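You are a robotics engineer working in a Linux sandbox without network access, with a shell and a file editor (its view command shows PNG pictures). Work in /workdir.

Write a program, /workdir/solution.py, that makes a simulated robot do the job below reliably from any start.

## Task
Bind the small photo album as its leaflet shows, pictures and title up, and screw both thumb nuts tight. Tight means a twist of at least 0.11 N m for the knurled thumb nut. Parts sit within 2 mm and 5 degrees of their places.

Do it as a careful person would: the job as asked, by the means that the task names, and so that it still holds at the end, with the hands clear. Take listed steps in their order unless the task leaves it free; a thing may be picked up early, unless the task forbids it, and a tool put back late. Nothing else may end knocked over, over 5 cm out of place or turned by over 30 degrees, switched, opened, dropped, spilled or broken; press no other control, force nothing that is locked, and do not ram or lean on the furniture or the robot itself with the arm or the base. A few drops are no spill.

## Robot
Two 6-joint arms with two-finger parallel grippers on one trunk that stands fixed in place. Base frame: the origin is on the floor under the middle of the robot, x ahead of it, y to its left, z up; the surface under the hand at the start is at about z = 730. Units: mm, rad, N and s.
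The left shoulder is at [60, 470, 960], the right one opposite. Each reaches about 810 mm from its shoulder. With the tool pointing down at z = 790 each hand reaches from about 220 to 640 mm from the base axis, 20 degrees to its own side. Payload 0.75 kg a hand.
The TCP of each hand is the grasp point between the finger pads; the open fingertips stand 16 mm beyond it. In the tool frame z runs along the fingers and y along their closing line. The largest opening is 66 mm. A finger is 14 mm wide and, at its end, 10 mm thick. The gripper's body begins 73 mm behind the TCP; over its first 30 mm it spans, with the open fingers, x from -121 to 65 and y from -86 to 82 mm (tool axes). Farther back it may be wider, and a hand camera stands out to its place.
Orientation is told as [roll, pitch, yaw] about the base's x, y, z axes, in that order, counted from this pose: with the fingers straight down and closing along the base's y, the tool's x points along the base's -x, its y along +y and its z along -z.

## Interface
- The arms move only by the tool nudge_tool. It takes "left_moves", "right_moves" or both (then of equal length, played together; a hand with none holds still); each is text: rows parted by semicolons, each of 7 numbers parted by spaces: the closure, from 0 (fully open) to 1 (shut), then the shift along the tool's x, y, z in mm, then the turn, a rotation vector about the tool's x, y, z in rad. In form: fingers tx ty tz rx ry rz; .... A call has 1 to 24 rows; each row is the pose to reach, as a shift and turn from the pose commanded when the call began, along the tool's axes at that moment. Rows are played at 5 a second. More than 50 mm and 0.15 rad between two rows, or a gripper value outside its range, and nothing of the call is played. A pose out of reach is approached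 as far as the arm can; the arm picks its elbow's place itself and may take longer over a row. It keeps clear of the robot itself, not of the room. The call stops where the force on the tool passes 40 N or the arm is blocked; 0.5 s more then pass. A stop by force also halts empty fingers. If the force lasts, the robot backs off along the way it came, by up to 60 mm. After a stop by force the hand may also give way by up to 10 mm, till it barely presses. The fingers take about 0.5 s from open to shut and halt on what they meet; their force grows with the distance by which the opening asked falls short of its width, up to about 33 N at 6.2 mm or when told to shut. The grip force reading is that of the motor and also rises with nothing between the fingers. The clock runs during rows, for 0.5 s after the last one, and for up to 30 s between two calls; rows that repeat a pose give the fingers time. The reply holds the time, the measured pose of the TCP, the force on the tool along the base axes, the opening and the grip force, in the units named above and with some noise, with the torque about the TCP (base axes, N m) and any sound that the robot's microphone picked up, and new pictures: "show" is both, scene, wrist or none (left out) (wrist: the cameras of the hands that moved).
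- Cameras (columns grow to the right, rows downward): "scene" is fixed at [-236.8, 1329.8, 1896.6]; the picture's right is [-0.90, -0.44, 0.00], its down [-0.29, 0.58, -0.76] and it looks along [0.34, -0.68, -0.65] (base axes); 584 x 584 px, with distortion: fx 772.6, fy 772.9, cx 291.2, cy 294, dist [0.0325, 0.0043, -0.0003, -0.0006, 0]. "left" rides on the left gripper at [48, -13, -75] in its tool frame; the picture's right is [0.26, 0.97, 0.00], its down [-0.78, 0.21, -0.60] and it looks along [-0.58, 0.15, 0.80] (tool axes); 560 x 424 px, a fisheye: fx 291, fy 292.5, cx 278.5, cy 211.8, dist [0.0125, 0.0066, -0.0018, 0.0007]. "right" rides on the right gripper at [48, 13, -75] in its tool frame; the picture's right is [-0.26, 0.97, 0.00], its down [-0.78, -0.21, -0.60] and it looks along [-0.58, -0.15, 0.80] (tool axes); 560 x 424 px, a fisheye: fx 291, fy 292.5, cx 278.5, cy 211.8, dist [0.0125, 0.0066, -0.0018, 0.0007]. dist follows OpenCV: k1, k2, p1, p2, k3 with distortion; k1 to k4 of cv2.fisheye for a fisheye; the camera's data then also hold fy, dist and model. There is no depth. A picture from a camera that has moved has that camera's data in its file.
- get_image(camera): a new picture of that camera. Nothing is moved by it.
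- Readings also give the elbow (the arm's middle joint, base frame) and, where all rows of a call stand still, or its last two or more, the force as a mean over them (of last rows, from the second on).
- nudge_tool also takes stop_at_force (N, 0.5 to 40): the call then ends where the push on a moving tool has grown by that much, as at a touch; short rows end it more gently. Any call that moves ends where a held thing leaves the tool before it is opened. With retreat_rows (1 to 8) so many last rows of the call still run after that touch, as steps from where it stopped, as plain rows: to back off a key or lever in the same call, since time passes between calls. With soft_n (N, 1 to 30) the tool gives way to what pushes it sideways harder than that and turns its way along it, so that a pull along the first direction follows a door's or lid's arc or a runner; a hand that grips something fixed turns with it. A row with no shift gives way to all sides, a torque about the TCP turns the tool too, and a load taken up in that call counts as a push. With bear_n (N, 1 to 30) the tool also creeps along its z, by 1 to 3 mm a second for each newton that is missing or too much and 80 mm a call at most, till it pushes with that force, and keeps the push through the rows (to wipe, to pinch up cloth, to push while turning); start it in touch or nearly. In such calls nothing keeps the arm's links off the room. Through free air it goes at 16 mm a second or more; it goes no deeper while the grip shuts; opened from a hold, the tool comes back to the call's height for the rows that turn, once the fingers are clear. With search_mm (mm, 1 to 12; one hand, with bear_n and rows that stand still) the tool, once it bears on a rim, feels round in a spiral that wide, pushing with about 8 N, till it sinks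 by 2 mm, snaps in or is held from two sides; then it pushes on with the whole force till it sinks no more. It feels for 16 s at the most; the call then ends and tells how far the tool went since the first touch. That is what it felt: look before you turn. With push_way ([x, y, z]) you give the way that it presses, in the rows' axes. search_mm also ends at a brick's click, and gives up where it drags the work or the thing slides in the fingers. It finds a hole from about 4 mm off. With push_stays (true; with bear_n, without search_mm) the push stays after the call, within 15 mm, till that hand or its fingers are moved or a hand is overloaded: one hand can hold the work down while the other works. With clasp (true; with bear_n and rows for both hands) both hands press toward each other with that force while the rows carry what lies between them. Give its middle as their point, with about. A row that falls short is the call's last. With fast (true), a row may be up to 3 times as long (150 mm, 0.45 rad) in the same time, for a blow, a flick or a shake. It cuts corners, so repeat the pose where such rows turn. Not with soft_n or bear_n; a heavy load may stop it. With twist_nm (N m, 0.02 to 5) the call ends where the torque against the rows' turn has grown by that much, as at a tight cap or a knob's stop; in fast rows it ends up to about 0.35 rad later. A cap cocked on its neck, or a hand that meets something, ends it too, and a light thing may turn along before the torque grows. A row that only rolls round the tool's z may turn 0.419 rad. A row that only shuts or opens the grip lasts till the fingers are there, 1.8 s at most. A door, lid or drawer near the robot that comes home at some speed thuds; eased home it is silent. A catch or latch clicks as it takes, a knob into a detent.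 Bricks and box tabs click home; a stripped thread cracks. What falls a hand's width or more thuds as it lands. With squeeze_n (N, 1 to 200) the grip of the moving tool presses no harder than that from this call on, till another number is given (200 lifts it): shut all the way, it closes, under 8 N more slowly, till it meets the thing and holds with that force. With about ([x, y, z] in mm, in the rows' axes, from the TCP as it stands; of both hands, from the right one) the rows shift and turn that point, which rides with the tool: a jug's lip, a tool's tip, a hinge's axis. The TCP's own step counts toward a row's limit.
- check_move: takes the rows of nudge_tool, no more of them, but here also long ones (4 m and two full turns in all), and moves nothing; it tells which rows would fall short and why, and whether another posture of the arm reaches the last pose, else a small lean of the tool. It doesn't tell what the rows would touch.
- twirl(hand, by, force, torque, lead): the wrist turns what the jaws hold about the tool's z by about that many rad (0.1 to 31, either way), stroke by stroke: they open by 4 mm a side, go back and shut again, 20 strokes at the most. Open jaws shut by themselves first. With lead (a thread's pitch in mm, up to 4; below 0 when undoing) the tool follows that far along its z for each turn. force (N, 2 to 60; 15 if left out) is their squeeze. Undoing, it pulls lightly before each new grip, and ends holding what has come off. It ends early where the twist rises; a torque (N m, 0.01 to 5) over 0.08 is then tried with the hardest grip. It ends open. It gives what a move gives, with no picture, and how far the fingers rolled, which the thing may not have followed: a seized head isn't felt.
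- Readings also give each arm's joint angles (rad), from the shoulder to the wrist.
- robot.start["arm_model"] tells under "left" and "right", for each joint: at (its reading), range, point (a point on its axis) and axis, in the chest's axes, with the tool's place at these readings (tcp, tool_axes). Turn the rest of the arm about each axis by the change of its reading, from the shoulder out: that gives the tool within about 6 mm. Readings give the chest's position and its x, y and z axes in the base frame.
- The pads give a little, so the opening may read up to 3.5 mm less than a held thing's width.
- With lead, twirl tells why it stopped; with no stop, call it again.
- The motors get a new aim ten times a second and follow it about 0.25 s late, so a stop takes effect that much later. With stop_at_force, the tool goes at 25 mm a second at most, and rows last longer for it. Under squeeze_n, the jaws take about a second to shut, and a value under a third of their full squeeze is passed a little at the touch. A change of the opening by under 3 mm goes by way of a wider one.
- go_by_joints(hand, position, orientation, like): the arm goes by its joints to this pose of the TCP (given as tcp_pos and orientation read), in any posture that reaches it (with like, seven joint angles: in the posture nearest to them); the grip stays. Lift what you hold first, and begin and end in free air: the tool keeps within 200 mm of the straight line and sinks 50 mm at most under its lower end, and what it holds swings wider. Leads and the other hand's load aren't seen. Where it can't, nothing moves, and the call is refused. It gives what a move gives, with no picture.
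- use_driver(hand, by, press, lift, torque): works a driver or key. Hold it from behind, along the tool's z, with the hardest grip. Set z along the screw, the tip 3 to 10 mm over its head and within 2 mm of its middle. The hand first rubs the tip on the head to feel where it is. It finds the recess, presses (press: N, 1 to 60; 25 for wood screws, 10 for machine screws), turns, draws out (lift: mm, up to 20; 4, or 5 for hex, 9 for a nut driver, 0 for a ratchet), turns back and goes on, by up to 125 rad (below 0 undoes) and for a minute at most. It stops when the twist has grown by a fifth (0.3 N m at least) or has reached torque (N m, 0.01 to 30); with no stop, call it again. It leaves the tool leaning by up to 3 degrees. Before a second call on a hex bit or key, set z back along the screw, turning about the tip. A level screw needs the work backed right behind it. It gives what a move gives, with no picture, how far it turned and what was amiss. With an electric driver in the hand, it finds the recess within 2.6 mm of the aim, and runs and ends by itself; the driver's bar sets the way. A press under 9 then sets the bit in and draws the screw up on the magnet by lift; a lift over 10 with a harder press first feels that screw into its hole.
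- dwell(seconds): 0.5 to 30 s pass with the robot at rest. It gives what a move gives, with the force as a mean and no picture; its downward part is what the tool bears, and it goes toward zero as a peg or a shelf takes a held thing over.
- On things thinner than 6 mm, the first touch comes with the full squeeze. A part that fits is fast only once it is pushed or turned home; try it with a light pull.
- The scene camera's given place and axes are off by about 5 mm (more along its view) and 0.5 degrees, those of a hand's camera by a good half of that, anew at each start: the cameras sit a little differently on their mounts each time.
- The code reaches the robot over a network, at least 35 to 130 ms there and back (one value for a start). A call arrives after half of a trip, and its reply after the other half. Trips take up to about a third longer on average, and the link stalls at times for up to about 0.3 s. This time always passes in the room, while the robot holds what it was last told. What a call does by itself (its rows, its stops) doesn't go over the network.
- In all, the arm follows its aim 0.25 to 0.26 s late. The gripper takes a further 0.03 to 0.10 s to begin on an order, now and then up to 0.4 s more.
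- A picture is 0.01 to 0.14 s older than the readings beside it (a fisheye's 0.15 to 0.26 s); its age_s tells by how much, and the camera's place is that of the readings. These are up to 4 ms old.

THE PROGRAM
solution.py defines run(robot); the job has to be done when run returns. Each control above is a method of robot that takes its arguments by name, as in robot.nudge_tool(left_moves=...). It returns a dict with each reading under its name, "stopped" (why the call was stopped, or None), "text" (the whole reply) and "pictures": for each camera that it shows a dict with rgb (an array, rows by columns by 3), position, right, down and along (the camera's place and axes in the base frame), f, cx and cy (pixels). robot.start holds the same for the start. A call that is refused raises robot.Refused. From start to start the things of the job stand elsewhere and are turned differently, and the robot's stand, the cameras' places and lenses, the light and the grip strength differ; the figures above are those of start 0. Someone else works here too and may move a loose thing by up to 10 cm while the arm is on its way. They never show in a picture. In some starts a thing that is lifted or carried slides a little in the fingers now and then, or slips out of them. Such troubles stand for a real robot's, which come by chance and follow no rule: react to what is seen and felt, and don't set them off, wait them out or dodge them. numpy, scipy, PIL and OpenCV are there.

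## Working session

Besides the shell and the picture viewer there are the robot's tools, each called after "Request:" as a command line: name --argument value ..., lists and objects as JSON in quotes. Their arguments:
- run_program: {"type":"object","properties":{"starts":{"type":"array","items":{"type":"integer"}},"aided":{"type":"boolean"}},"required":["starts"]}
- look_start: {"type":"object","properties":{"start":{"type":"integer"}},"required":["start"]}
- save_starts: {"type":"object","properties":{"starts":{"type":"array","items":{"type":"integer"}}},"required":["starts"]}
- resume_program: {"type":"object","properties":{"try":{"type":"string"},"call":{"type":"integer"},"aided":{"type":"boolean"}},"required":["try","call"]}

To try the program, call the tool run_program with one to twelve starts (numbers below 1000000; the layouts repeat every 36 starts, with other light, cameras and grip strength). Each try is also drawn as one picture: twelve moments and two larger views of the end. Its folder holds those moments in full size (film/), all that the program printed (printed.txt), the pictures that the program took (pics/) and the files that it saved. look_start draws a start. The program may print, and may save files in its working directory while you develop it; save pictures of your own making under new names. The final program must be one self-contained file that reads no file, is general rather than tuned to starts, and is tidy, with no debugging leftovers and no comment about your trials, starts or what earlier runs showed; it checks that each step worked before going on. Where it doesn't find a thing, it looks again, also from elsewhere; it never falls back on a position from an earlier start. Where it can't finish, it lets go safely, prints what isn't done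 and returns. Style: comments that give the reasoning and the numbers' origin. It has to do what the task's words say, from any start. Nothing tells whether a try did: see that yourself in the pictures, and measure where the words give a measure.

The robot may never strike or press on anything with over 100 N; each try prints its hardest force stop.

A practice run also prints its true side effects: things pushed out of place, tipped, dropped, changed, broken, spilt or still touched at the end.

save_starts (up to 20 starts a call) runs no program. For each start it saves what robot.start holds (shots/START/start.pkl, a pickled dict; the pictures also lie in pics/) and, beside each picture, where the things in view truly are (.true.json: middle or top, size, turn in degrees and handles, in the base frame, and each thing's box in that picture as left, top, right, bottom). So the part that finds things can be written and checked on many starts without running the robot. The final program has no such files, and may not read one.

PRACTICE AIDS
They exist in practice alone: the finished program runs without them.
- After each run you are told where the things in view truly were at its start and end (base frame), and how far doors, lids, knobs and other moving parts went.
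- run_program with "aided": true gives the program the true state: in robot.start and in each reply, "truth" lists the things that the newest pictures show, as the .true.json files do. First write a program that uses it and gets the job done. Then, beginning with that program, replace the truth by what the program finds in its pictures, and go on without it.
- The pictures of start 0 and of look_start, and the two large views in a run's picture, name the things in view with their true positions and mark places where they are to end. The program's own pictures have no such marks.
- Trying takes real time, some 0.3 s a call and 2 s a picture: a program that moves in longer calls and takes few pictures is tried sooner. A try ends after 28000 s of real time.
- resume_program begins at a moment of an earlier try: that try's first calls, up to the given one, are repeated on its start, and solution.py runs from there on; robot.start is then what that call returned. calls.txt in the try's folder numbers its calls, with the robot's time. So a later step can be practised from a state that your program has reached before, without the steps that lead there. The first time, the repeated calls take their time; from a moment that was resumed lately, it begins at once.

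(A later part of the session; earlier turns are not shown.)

```bash
cd /workdir && cut -c1-230 runs/019_start4/say.txt | head -150
```

```text
[1 1s] go_by_joints time: 0.8 None
[2 1s] go_by_joints time: 1.6 None
[23 9s] calibrated 33 misfit [2.12 3.46 9.31] [330.9  -1.5 744.1   0.1  -0.  -89.8]
[49 17s] calibrated 71 misfit [ 1.92  4.37 14.13] [332.9   1.1 744.3   0.   -0.  -89.4]
[61 22s] calibrated 85 misfit [ 1.89  4.34 13.29] [333.1   1.8 744.    0.   -0.  -89.4]
[61 28s]   scene: blu [303, 264, 749, 2, 0, -72] n377; spa [442, 348, 730, 0, 3, 92] n348; spa [410, 257, 748, -1, 0, 90] n214; ora [520, -164, 744, 0, 0, 0] n448; yel [462, 158, 748, 0, 2, -30] n395; gre [462, -86, 745, 2, -1, 5]
[63 29s] PLAN Grasp blue page left cost 0.0 at [302.6 264.  748.7   2.3   0.5 -72.4] n377 off 15 tilt -2 lift 0.0 direct
[69 30s]   anew Grasp blue page left cost 0.1 at [303.5 263.6 750.    2.5  -1.  -72.4] n265 off 15 tilt -2 lift 0.0 direct
[72 30s]       trim 0 worst 0.41
[73 30s]   down [ 0.3 -0.1 -0.4 -0.4 -0.1  0.2]
[74 30s]   closed 57.1 [ 0.7  0.4 -0.3 -0.1 -0.2  0.6]
[76 30s]   hold [ 0.9  0.2  0.3  0.  -0.5 -0.1] n120 0.77 57.1
[80 31s]   hold [ 0.   0.  -0.1  0.  -0.  -0. ] n117 0.75 57.1
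[83 31s]   hold [-0. -0.  0.  0.  0.  0.] n119 0.77 57.1
[88 31s]       trim 5 worst 0.92
[88 31s]   over [ 0.1  0.9 -3.8  0.3 -0.4 -0.1]
[90 31s]   hold [ 0.  -0.  -0.1 -0.   0.1  0. ] n120 0.77 57.1
[90 31s]   in [ 2.4  2.9 -0.4  0.5 -0.4  0.2] (array([3.54, 3.93]), array([31.34, 32.26]))
[94 31s]   hold [-0.  0.  0.  0. -0.  0.] n119 0.77 57.1
[99 31s]       trim 5 worst 0.21
[99 31s]   over [-0.2  0.  -3.5 -0.2 -0.1  0. ]
[101 31s]   hold [ 0.1 -0.  -0.1 -0.2 -0.  -0. ] n120 0.77 57.1
[101 31s]   in [ 0.7 -0.1 -8.7 -0.4 -0.2 -0.2] (array([0.82, 0.89]), array([23.01, 23.39]))
[102 32s]   low [ 1.3 -0.1  3.5 -0.3 -0.2 -0.3] lift 2.9
[109 32s]   PLACED blue page (array([ 0.9,  0.4, -0.4,  0.4,  0.3, -0.2]), 265, np.float64(0.79))
[109 32s] DONE blue page
[109 32s] PLAN Grasp spacer left cost 0.0 at [438.4 344.6 739.   -1.4  16.2  90.9] n104 off 25 tilt 1 lift 0.0 direct
[116 34s]   anew Grasp spacer left cost 0.2 at [442.7 348.1 733.1   0.9  -1.7  91.9] n168 off 25 tilt -1 lift 0.0 direct
[120 34s]       trim 1 worst 0.61
[121 34s]   down [-0.3 -0.8 -2.6  0.5  0.1  0.1]
[122 34s]   closed 13.6 [-0.3  0.9 -2.5 -0.3  0.   0. ]
[124 34s]   hold [-0.7 -0.3 -1.7 -0.6  0.9 -0.1] n54 0.76 13.6
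[128 34s]   hold [-0.  -0.1 -0.6 -0.1  0.2  0. ] n53 0.75 13.6
[131 34s]   hold [ 0.1  0.1  0.3 -1.3 -0.2 -0. ] n56 0.78 13.6
[131 34s]       trim 0 worst 0.48
[131 34s]   over [-0.5  0.1 -0.4 -1.3 -0.   0. ]
[133 34s]   hold [ 0.2  0.   0.3 -0.1 -0.1  0. ] n54 0.75 13.6
[133 34s]   in [-1.7 -0.6 -6.5 -0.3  0.1 -0.2] (array([1.71, 1.87]), array([23.6 , 23.46]))
[134 34s]   low [-0.3  0.1  1.6 -0.1 -0.2 -0.1] lift 0.8
[141 35s]   PLACED spacer (array([ 0.5,  0.3, -1. , -0.2,  0.6,  0. ]), 155, np.float64(0.7))
[141 35s] DONE spacer
[144 35s] PLAN Grasp orange page right cost 0.2 at [ 520.  -164.2  744.5   -0.3   -0.2    0.5] n448 off 15 tilt 0 lift 0.0 direct
[150 36s]   anew Grasp orange page right cost 0.2 at [ 519.8 -164.2  745.3    1.6    0.3    0.6] n267 off 15 tilt -0 lift 0.0 direct
[153 36s]       trim 0 worst 0.85
[154 36s]   down [-1.5  0.6 -1.4 -0.4 -0.1 -0.2]
[155 36s]   closed 56.8 [-1.7  0.6 -1.2 -0.2 -0.1 -0.2]
[157 36s]   hold [ 0.3 -0.2  0.1 -0.4 -0.3 -0.2] n109 0.71 56.8
[161 36s]   hold [-0.1  0.   0.2  0.3  0.2 -0. ] n105 0.68 56.8
[164 36s]   hold [ 0.1 -0.  -0.2 -0.4 -0.2  0. ] n113 0.73 56.8
[169 36s]       trim 5 worst 0.46
[169 36s]   over [ 0.5  0.1 -2.8 -0.8 -0.3  0.1]
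[171 37s]   hold [-0.  -0.   1.2  1.4 -0.2 -0.1] n117 0.75 56.9
[171 37s]   in [-2.6  1.  -0.4  1.5  0.2 -0.2] (array([2.75, 2.62]), array([27.48, 26.95]))
[175 37s]   hold [ 0.2  0.  -0.3  0.3 -0.2 -0. ] n114 0.73 56.9
[180 37s]       trim 5 worst 0.23
[180 37s]   over [-0.   0.1 -1.8  0.   0.1 -0.1]
[182 37s]   hold [ 0.1 -0.   0.2 -0.1  0.1  0. ] n117 0.75 56.9
[182 37s]   in [-0.3  0.4 -4.8 -0.1  0.3 -0.1] (array([0.55, 0.39]), array([22.43, 21.84]))
[183 37s]   low [ 0.8 -1.   4.6 -0.3 -0.2  0.2] lift 3.5
[190 37s]   PLACED orange page (array([ 0.8, -0.8, -1.2,  0.9,  0. ,  0.2]), 286, np.float64(0.81))
[190 37s] DONE orange page
[193 38s] PLAN Grasp spacer left cost 2.2 at [253.1 311.9 731.2   2.2  -2.4  76.6] n66 off 45 tilt 22 lift 0.0 direct
[200 40s]   anew Grasp spacer left cost 0.9 at [292.2 309.  745.1  -9.6  -1.7  84.5] n155 off 25 tilt -4 lift 0.0 direct
[200 40s] PLAN Grasp spacer left cost 0.1 at [292.2 309.  745.1  -9.6  -1.7  84.5] n155 off 25 tilt -4 lift 0.0 direct
[208 42s]   anew Grasp spacer left cost 0.3 at [291.3 309.3 743.9  -9.2  -2.3  84.5] n179 off 25 tilt -4 lift 1.0 direct
[215 42s]       trim 4 worst 0.75
[216 42s]   down [ 0.3 -1.  -2.5  0.3  0.1  0.4]
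[217 42s]   closed 13.9 [ 0.6 -1.9 -2.5  0.3  0.4  0.4]
[219 42s]   hold [-1.   0.7  1.3  0.7  0.5  0.4] n54 0.76 13.8
[224 43s]   hold [-0.1 -0.2  0.4 -0.  -0.1 -0.3] n48 0.67 13.8
[227 43s]   hold [ 0.  -0.  -0.1  0.7  0.1 -0. ] n49 0.68 13.8
[231 43s]       trim 4 worst 0.32
[231 43s]   over [-0.1 -0.3 -4.3  0.6 -0.1 -0.1]
[233 43s]   hold [ 0.2 -0.1  0.2  0.2  0.2 -0. ] n48 0.67 13.8
[233 43s]   in [ 1.8  0.4 -6.5  0.4  0.  -0.3] (array([1.93, 1.77]), array([18.54, 18.53]))
[234 43s]   low [-0.2 -1.   4.7 -0.1  0.1 -0.2] lift 4.3
[241 43s]   PLACED spacer (array([ 1.4,  0.1, -1.3,  1.3,  0.3, -0.2]), 151, np.float64(0.7))
[241 43s] DONE spacer
[241 43s] PLAN Grasp spacer left cost 0.0 at [407.7 227.6 753.7  -0.6  15.4  89.9] n64 off 25 tilt 1 lift 0.0 
[248 45s]   anew Grasp yellow page left cost 0.8 at [462.3 158.9 749.8   0.    2.9 -30.4] n97 off 15 tilt -3 lift 0.0 direct
[248 45s] PLAN Grasp yellow page left cost 0.0 at [462.3 158.9 749.8   0.    2.9 -30.4] n97 off 25 tilt -3 lift 0.0 direct
[255 46s]   anew Grasp yellow page left cost 0.1 at [462.1 158.  747.6   0.8   2.3 -30.2] n279 off 25 tilt -2 lift 0.0 direct
[258 46s]       trim 0 worst 0.08
[259 46s]   down [ 0.3 -0.5  0.3 -0.1  0.1 -0.1]
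[260 46s]   closed 56.8 [ 0.2 -0.6  0.8 -0.1  0.   0.1]
[262 47s]   hold [ 0.8  0.3 -0.1  0.1 -0.2  0.1] n114 0.69 56.8
[266 47s]   hold [-0.2 -0.   0.1 -0.1  0.  -0. ] n115 0.70 56.8
[269 47s]   hold [ 0.1  0.  -0.1  0.1 -0.   0. ] n118 0.71 56.8
[271 47s]       trim 2 worst 0.37
[271 47s]   over [-0.2 -0.3 -4.3  0.2  0.1 -0.1]
[273 47s]   hold [-0.  -0.  -0.  -0.2 -0.  -0. ] n111 0.67 56.8
[273 47s]   in [-0.4 -0.4 -8.3 -0.1  0.1 -0.2] (array([0.4 , 0.72]), array([13.75, 13.57]))
[274 47s]   low [-0.1  0.   4.1  0.  -0.1  0.2] lift 3.8
[281 47s]   PLACED yellow page (array([-0.4,  0.2, -0.4,  0.6,  0.3,  0.2]), 289, np.float64(0.8))
[281 47s] DONE yellow page
[281 48s] PLAN Grasp spacer left cost 0.0 at [408.5 257.9 745.3   0.2  -0.5  90.8] n99 off 25 tilt 0 lift 0.0 direct
[288 48s]   anew Grasp spacer left cost 0.3 at [408.5 256.9 747.1  -0.4   3.   90.7] n170 off 15 tilt -0 lift 0.0 direct
[291 48s]       trim 0 worst 0.70
[292 48s]   down [ 0.4  0.   1.7 -0.2  0.3 -0.4]
[293 48s]   closed 13.9 [ 1.2 -0.9  1.4 -0.1  0.2 -0.2]
[295 48s]   hold [-1.7  0.3  0.6  0.6 -0.7 -0.6] n53 0.76 13.9
[300 49s]   hold [-0.1  0.1 -0.4  0.1 -0.4  0.2] n44 0.65 13.9
[303 49s]   hold [ 0.  -0.   0.4 -0.2  0.4  0.1] n51 0.73 13.9
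[304 49s]       trim 1 worst 0.36
[304 49s]   over [-0.3  0.1 -2.3 -0.2  0.5  0. ]
[306 49s]   hold [ 0.  -0.   0.1 -0.   0.1  0. ] n50 0.73 13.9
[306 49s]   in [ 2.5  2.  -1.6  0.3 -0.3 -0.2] (array([3.3, 3.1]), array([18.11, 18.71]))
[308 50s]   lay down [518.5 161.5 746.    0.    0.  -30. ]
[311 50s]   hold [ 0.   0.1 -0.2 -0.5 -0.1  0.1] n51 0.75 13.9
[317 51s] PLAN Grasp spacer left cost 0.0 at [518.5 161.5 746.    0.    0.  -30. ] n170 off 15 tilt -0 lift 0.0 direct
[324 52s]   anew Grasp spacer left cost 0.1 at [519.5 160.7 745.3   0.3  -0.9 149.8] n154 off 15 tilt 1 lift 0.0 direct
[329 52s]       trim 2 worst 0.33
[330 52s]   down [-4.9 -0.1 -5.2  0.4 -0.9 -0. ]
[331 52s]   closed 13.9 [-5.6  1.2 -4.9 -0.  -1.1 -0.5]
[333 52s]   hold [-0.9 -0.4  0.5 -0.9 -0.2 -0.2] n53 0.77 13.9
[337 53s]   hold [ 0.1 -0.   0.2 -0.6 -0.  -0. ] n46 0.66 13.9
[340 53s]   hold [-0.   0.   0.  -0.1 -0.1  0. ] n53 0.76 13.9
[345 53s]       trim 5 worst 1.68
[345 53s]   over [-1.6 -0.2 -3.   0.1  0.3 -0.4]
[347 53s]   hold [-0.2  0.   0.2 -1.1 -0.2  0.1] n48 0.69 13.9
[347 53s]   in [ 0.3  0.8 -8.3 -0.7 -0.3 -0.1] (array([0.92, 0.77]), array([11.45, 12.01]))
[348 53s]   low [-0.2  0.1  1.9 -0.3 -0.1 -0.2] lift 1.6
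[355 53s]   PLACED spacer (array([-0.4, -0.3, -1.1, -2.3, -0. , -0.2]), 151, np.float64(0.75))
[355 53s] DONE spacer
[357 54s] PLAN Grasp green page right cost 0.2 at [462.2 -85.6 744.9   1.6  -0.8   5.4] n482 off 15 tilt 1 lift 0.0 direct
[363 56s]   anew Grasp green page right cost 0.2 at [462.2 -85.8 745.2   1.2  -1.    5.4] n289 off 15 tilt 1 lift 0.0 direct
[366 56s]       trim 0 worst 0.44
[367 56s]   down [-2.4  1.7 -1.7 -0.3 -0.7 -0.4]
[368 56s]   closed 56.6 [-2.1  1.6 -1.2 -0.2 -0.5 -0.4]
[370 56s]   hold [ 0.4 -0.4  0.5  1.  -0.2 -1.1] n116 0.74 56.6
[374 56s]   hold [-0.1  0.   0.1  0.2  0.1  0.1] n120 0.78 56.6
[377 57s]   hold [ 0.  -0.  -0.  -0.1 -0.  -0. ] n119 0.77 56.6
[380 57s]       trim 3 worst 0.56
[380 57s]   over [ 0.5  0.2 -4.4 -0.3 -0.1 -0.1]
[382 57s]   hold [ 0.2  0.  -0.3  0.1 -0.2 -0. ] n113 0.72 56.6
[382 57s]   in [-0.4 -0.9 -7.6  0.2 -0.2 -0. ] (array([0.94, 0.99]), array([9.24, 9.73]))
[383 57s]   low [ 0.1  0.1  3.9  0.2 -0.1 -0. ] lift 3.0
[390 57s]   PLACED green page (array([-0.2, -0. , -0.8,  1.1,  0.2,  0.1]), 289, np.float64(0.85))
[390 57s] DONE green page
[392 57s] PLAN Grasp spacer left cost 2.6 at [252.6 312.9 730.2  -0.3  -2.8  77. ] n178 off 45 tilt 25 lift 2.5 direct
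[399 59s]   anew Grasp spacer left cost 2.6 at [252.6 312.9 730.2  -0.3  -2.8  77. ] n178 off 45 tilt 25 lift 2.5 direct
[404 59s]       trim 2 worst 0.37
[405 59s] nudge_tool time: 717.9 stopped in row 5 (left hand): the force on the tool passed its limit at 40 N (the readings are from after the stop); the commanded pose is now the measured one
[405 59s] SETBACK the left hand was stopped: stopped in row 5 (left hand): the force on the tool passed its limit at 40 N (the readings are from after the stop); the commanded pose is now the measured one
[406 59s] go_by_joints time: 718.7 None
[415 62s]   scene: spa [253, 313, 730, 1, 5, 77] n224; fro [518, 14, 746, -4, 1, 1] n99; thu [389, -186, 729, 4, -2, 0] n117 | rests [[518, 12, 90], [342, 256, 0]]
[415 62s] PLAN Grasp spacer left cost 4.8 at [252.6 313.2 729.9   1.3   4.6  77.2] n224 off 75 tilt 15 lift 2.7 direct
[422 63s]   anew Grasp spacer left cost 4.1 at [253.2 313.9 739.4  -8.7 -17.   76.5] n119 off 65 tilt 15 lift 0.0 direct
[430 63s]       trim 5 worst 0.27
[431 63s]   down [-0.9  0.1 -2.   0.  -0.1 -0.5]
```

View /workdir/runs/019_start4/film.png

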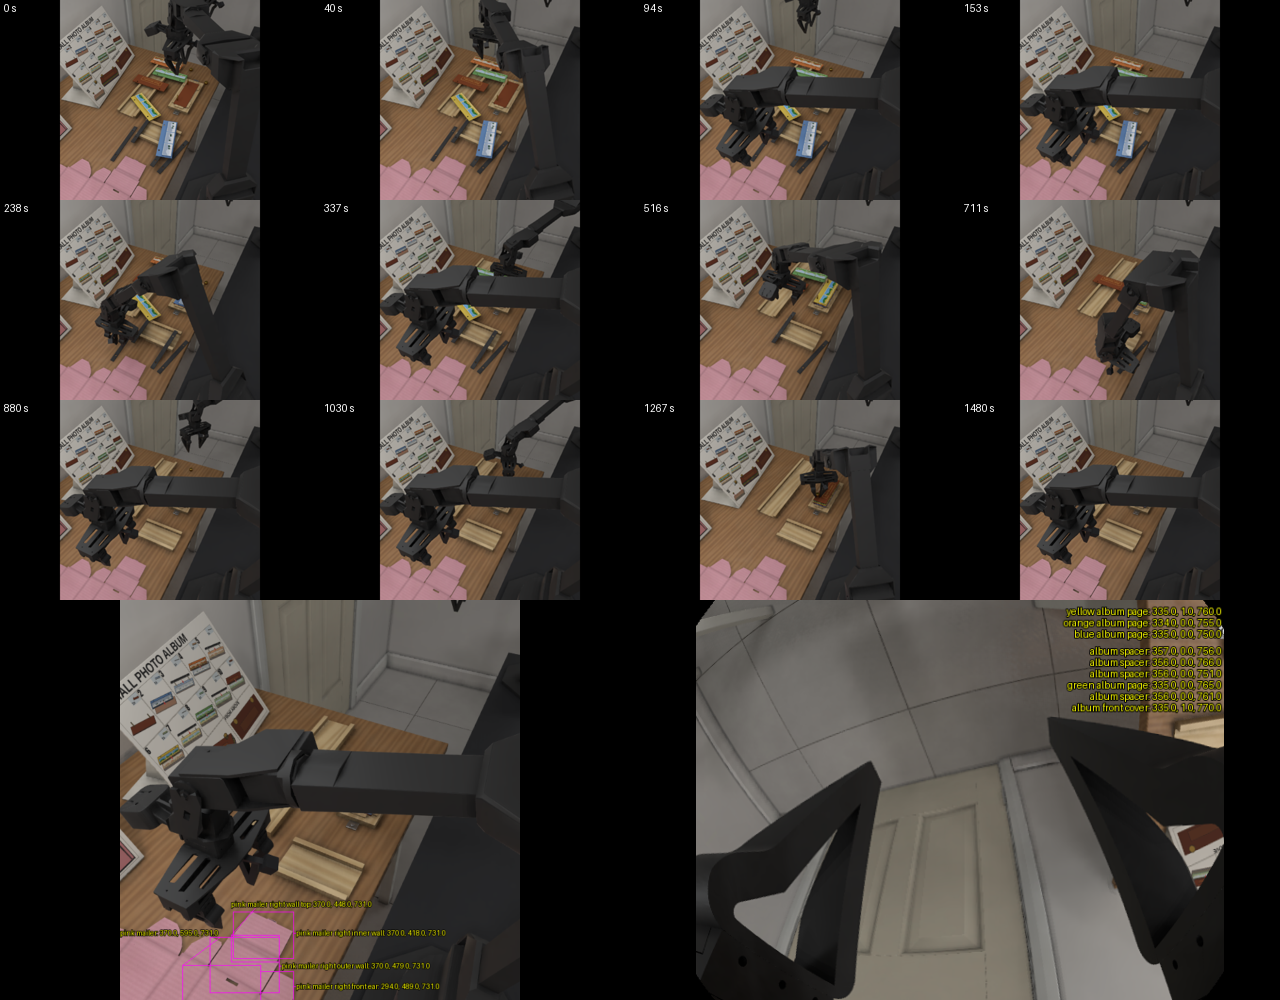

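```bash
cd /workdir && cut -c1-170 runs/019_start4/say.txt | tail -n +151 | grep -v "  hold .* [15][36]\.[0-9]$" | cut -d' ' -f1,3- | tr -s ' '
```

```text
[432 closed 13.8 [-0.7 2.6 -1.8 -0.3 -0.2 -0.3]
[443 trim 2 worst 0.46
[443 over [-0.4 -0.1 0.7 0.3 2.5 0.2]
[445 in [-0.4 -1.7 -3.8 0.5 4.5 1.7] (array([3.55, 0.61]), array([15.88, 6.5 ]))
[450 trim 1 worst 0.31
[450 over [ 0.3 0.1 -2.6 -0.8 -0.4 -0. ]
[452 in [ 0.1 1.1 -9.8 -0.7 -0.1 -0.2] (array([1.37, 0.88]), array([5.12, 5.33]))
[453 low [-0.9 0.4 1.2 -0.2 0.2 -0.3] lift 0.4
[460 PLACED spacer (array([-1. , 0.5, -0.3, -1.5, -0.3, -0.3]), 150, np.float64(0.66))
[460 DONE spacer
[460 PLAN Grasp front cover left cost 1.2 at [517.9 14.5 746.4 -4. 1. 1.2] n99 off 55 tilt 9 lift 0.0 direct
[466 anew Grasp front cover left cost 1.9 at [518.9 13.1 744.1 -0.2 0. 0.4] n282 off 55 tilt 15 lift 1.4 direct
[470 trim 1 worst 0.58
[471 down [-0.6 -1.8 -0.2 0.4 -0.1 -0.1]
[472 closed 57.2 [-0.7 -1.4 0.4 0.3 -0.2 0.2]
[474 hold [ 0.2 1.3 1.3 -0.6 -0.4 0.7] n120 0.64 57.2
[478 hold [-0. -0. -0.1 0. 0.1 0. ] n126 0.68 57.2
[481 hold [ 0. -0. 0. 0.2 -0.1 -0. ] n125 0.68 57.2
[483 trim 2 worst 0.52
[483 over [ 0.4 0.3 -1.2 0.6 -0.6 0. ]
[485 hold [-0.1 -0. -0. -0.2 0.1 0. ] n129 0.69 57.2
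[485 in [ 6.3 4.3 1.2 0.5 -0.8 -0. ] (array([7.72, 7.66]), array([12.48, 14.23]))
[489 hold [ 0.1 0. -0. -0.1 0. -0. ] n126 0.67 57.2
[489 trim 0 worst 0.34
[489 over [ 0.1 -0.3 1. 0.1 0. -0. ]
[491 hold [-0.1 -0. 0. 0.2 -0. 0. ] n124 0.67 57.2
[491 in [-0.2 -0.8 -8.7 -0. -0.1 -0.1] (array([0.66, 0.9 ]), array([3.26, 3.37]))
[492 low [ 1.9 1.4 3.6 -0.2 -0.2 -0.3] lift 2.8
[499 PLACED front cover (array([ 1.2, 0.6, -0.4, 0.5, 0.2, -0.5]), 213, np.float64(0.56))
[499 DONE front cover
[500 PLAN Grasp thumb nut right cost 0.0 at [ 388.8 -186.5 728.9 3.7 -1.8 -0.1] n117 off 0 tilt -0 lift 0.0 direct
[506 anew Grasp thumb nut right cost 0.0 at [ 388.8 -186.5 728.9 3.7 -1.8 -0.1] n117 off 0 tilt -0 lift 0.0 direct
[511 trim 2 worst 0.76
[512 down [ 0.7 1.2 -1.2 -0.1 -0. 0. ]
[513 closed 16.2 [ 0.2 1.3 -0.8 -0.2 -0.1 0. ]
[527 trim 5 worst 1.29
[527 over [ 0.3 -1.2 -4.9 -0.5 0.3 -0.1]
[529 in [-0.1 1.4 -2.6 0.4 0.2 -0.3] (array([1.4]), array([0.87]))
[536 PLACED thumb nut (array([ 0.9, -1.4, -2.4, -6.3, -0.3, 59.3]), 51, np.float64(0.79))
[549 trim 5 worst 0.54
[550 screw right -2.8466914493099966 [ 0.2 0.4 -0.3 0.1 0. 0.3]
[555 0 0 [ 0.83 0.26 -1.44] lag 13 [-0.02, -0.04, 0.08] [-4.8, -4.9, 5.9] 16.8 9.8 None
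[557 0 -2.9 [ 0.62 1.06 -1.93] lag 9 [0.02, 0.11, -0.01] [-4.1, -5.4, 4.8] 16.8 9.7 None
[567 1 0 [ 0.85 -0.33 -3.03] lag 13 [-0.13, 0.15, 0.06] [-5.2, -9.2, 5.7] 16.6 9.4 None
[569 1 -2.9 [ 1.19 1.89 -3.93] lag 15 [-0.08, 0.0, 0.05] [-2.3, -3.2, 4.2] 16.6 9.2 None
[578 2 0 [ 1.65 -0.03 -2.64] lag 10 [0.07, 0.03, -0.02] [-4.2, -6.8, -0.2] 16.6 9.6 None
[580 2 -2.9 [ 1.72 1.78 -1.43] lag 8 [0.11, -0.14, 0.03] [-4.2, -6.1, -0.9] 16.7 9.8 None
[588 3 0 [ 1.26 -0.25 -2.45] lag 10 [-0.05, 0.18, -0.02] [-3.1, -5.7, 0.0] 16.7 10.4 None
[590 3 -2.9 [ 1.7 1.98 -1.63] lag 12 [-0.06, 0.06, 0.05] [-2.6, -3.3, -0.1] 16.7 10.1 None
[598 4 0 [ 1.76 -0.04 -1.44] lag 6 [-0.09, 0.18, 0.01] [-3.3, -6.1, 0.2] 16.6 9.9 None
[600 4 -2.9 [ 2.12 1.29 -1.32] lag 10 [0.1, -0.04, 0.04] [-4.2, -7.6, 0.4] 16.7 9.8 None
[608 5 0 [ 1.52 0.88 -1.83] lag 11 [-0.21, 0.18, 0.05] [0.0, -1.0, 2.2] 16.7 10.0 None
[610 5 -2.9 [ 1.44 0.56 -1.74] lag 11 [0.07, -0.07, 0.06] [-4.4, -6.6, 0.3] 16.6 10.0 None
[618 6 0 [ 1.82 0.98 -1.43] lag 9 [0.16, 0.01, -0.02] [-5.8, -7.6, 0.1] 16.7 9.9 None
[620 6 -2.9 [ 0.84 4.16 -0.35] lag 20 [-0.1, -0.02, 0.13] [-1.4, -1.5, -0.2] 17.2 10.1 None
[624 DONE thumb nut
[624 search for thumb nut
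[668 scene: thu [283, -123, 730, 0, 2, 0] n120 | rests [[522, 12, 90], [342, 256, 0]]
[669 PLAN Grasp thumb nut right cost 0.6 at [ 282.8 -122.8 730.5 -0.4 2.3 -0. ] n120 off 0 tilt -10 lift 0.0 direct
[675 anew Grasp thumb nut right cost 0.6 at [ 282.8 -122.8 730.5 -0.4 2.3 -0. ] n120 off 0 tilt -10 lift 0.0 direct
[681 trim 3 worst 0.42
[682 down [ 0.4 -0.2 -0.3 -0.3 0.1 0.1]
[683 closed 16.3 [ 0.3 0.1 -0.1 0.1 0.1 0.1]
[695 trim 3 worst 0.12
[695 over [-0.1 0.1 -5.2 0.1 0.3 0. ]
[697 in [-0.4 -0.9 -6.6 0.3 -0.1 -0.2] (array([0.97]), array([-3.06]))
[704 PLACED thumb nut (array([-0.2, -0.7, -1.1, -7.3, 0.3, 29.4]), 52, np.float64(0.81))
[716 trim 3 worst 0.37
[717 screw left 2.850058955620822 [-0.6 -0.1 1.9 0.1 0.2 -0.1]
[722 0 0 [-0.27 0.33 -4.51] lag 4 [-0.17, -0.03, 0.1] [-5.6, 7.9, 6.9] 16.9 9.5 None
[724 0 -2.9 [-0.56 0.03 -4.6 ] lag 9 [-0.13, 0.02, 0.14] [-6.0, 5.8, 9.3] 16.8 10.0 None
[734 1 0 [-0.55 -0.08 -4.7 ] lag 14 [0.19, 0.14, 0.14] [-2.8, 4.1, 11.6] 16.9 10.7 None
[736 1 -2.9 [-1.81 0.76 -4.64] lag 13 [0.28, 0.17, 0.22] [-5.6, 6.8, 15.1] 17.2 9.8 None
[745 2 0 [ 0.48 -1.33 -4.54] lag 2 [-0.04, -0.1, 0.03] [1.0, -1.7, 0.9] 16.6 10.2 None
[747 2 -2.9 [-1.24 0.69 -4.56] lag 6 [0.02, 0.07, 0.1] [2.2, -1.1, 3.0] 16.6 9.4 None
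[755 3 0 [ 0.04 -0.78 -4.6 ] lag -2 [0.14, 0.17, 0.0] [4.5, -3.6, 1.4] 16.6 9.9 None
[757 3 -2.9 [-1.22 0.49 -4.76] lag 5 [-0.19, -0.09, 0.04] [-2.1, 3.6, -0.2] 16.5 9.2 None
[765 4 0 [-0.37 -1.06 -3.82] lag 11 [-0.18, -0.11, 0.09] [-2.1, 3.2, 0.9] 16.4 10.3 None
[767 4 -2.9 [-1.31 -0.13 -4.35] lag 10 [0.15, 0.19, 0.1] [2.2, -2.1, 1.0] 16.9 10.1 None
[775 5 0 [-0.59 -0.29 -4.39] lag 4 [0.09, 0.04, 0.0] [0.0, -0.3, 0.6] 17.0 10.0 None
[777 5 -2.9 [-1.01 0.19 -4.67] lag 0 [-0.06, -0.09, 0.0] [-0.8, 1.6, 1.5] 16.9 9.6 None
[785 6 0 [-0.39 -0.21 -4.28] lag -1 [0.08, 0.03, 0.05] [0.5, -0.3, 0.0] 16.7 10.5 None
[787 6 -2.9 [-0.63 0.3 -4.48] lag 11 [-0.16, -0.07, 0.08] [-2.6, 5.6, -0.1] 17.2 12.0 None
[795 7 0 [-1.03 0.48 -4.66] lag 13 [-0.2, -0.08, 0.05] [-0.6, 3.4, 0.3] 17.4 12.1 None
[797 7 -2.9 [-0.8 0.21 -4.68] lag 8 [0.04, 0.06, 0.09] [-0.1, 1.9, 1.5] 17.0 10.9 None
[805 8 0 [-0.91 0.29 -4.57] lag 7 [-0.1, -0.13, 0.07] [-2.7, 4.4, -0.3] 17.2 11.8 None
[807 8 -2.9 [-0.59 -0.08 -4.69] lag 8 [-0.07, -0.12, 0.06] [0.3, 1.0, 1.8] 17.1 10.2 None
[815 9 0 [-0.91 0.21 -4.68] lag 5 [0.14, 0.12, 0.06] [1.8, -2.8, 3.1] 16.9 11.9 None
[817 9 -2.9 [-1.01 -0.11 -4.77] lag 5 [0.06, 0.1, 0.11] [1.2, -0.9, 2.3] 16.7 10.9 None
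[825 10 0 [-0.92 0.1 -4.68] lag 5 [-0.03, -0.09, 0.03] [-1.5, 2.9, 1.5] 17.3 11.8 None
[827 10 -2.9 [-1.01 -0.1 -4.78] lag 9 [0.12, 0.16, 0.12] [3.1, -3.2, 4.5] 16.8 10.9 None
[835 11 0 [-0.9 -0.09 -4.69] lag 9 [-0.06, -0.09, 0.08] [-0.4, 1.6, 2.3] 17.2 11.0 None
[837 11 -2.9 [-1.42 0.4 -4.67] lag 13 [0.12, 0.15, 0.12] [2.4, -1.7, 3.8] 16.7 9.8 None
[844 DONE thumb nut
```

```bash
cd /workdir && wc -l src/*.py && cat build.py
```

```text
    84 src/a_geometry.py
   115 src/b_kinematics.py
   189 src/c_camera.py
   143 src/d_shapes.py
   236 src/e_fitting.py
    67 src/f_calibration.py
   170 src/g_arm.py
   287 src/h_scene.py
   297 src/i_planning.py
   103 src/j_survey.py
   281 src/k_job.py
   137 src/y_dbg.py
  2109 total
"""build.py [final] [extra.py]: concatenate src/*.py into solution.py; 'final' strips lines ending '# dbg' and dbg files."""
import glob,sys
final='final' in sys.argv
parts=[open(f).read().strip('\n') for f in sorted(glob.glob('/workdir/src/*.py')) if not(final and 'dbg' in f)]
parts+=[open(f).read() for f in sys.argv[1:] if f.endswith('.py')]
s='\n\n\n'.join(parts)+'\n'
if final: s=''.join(l for l in s.splitlines(True) if not l.rstrip().endswith('# dbg'))
open('/workdir/'+('lib.py' if 'lib' in sys.argv else 'solution.py'),'w').write(s)
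```

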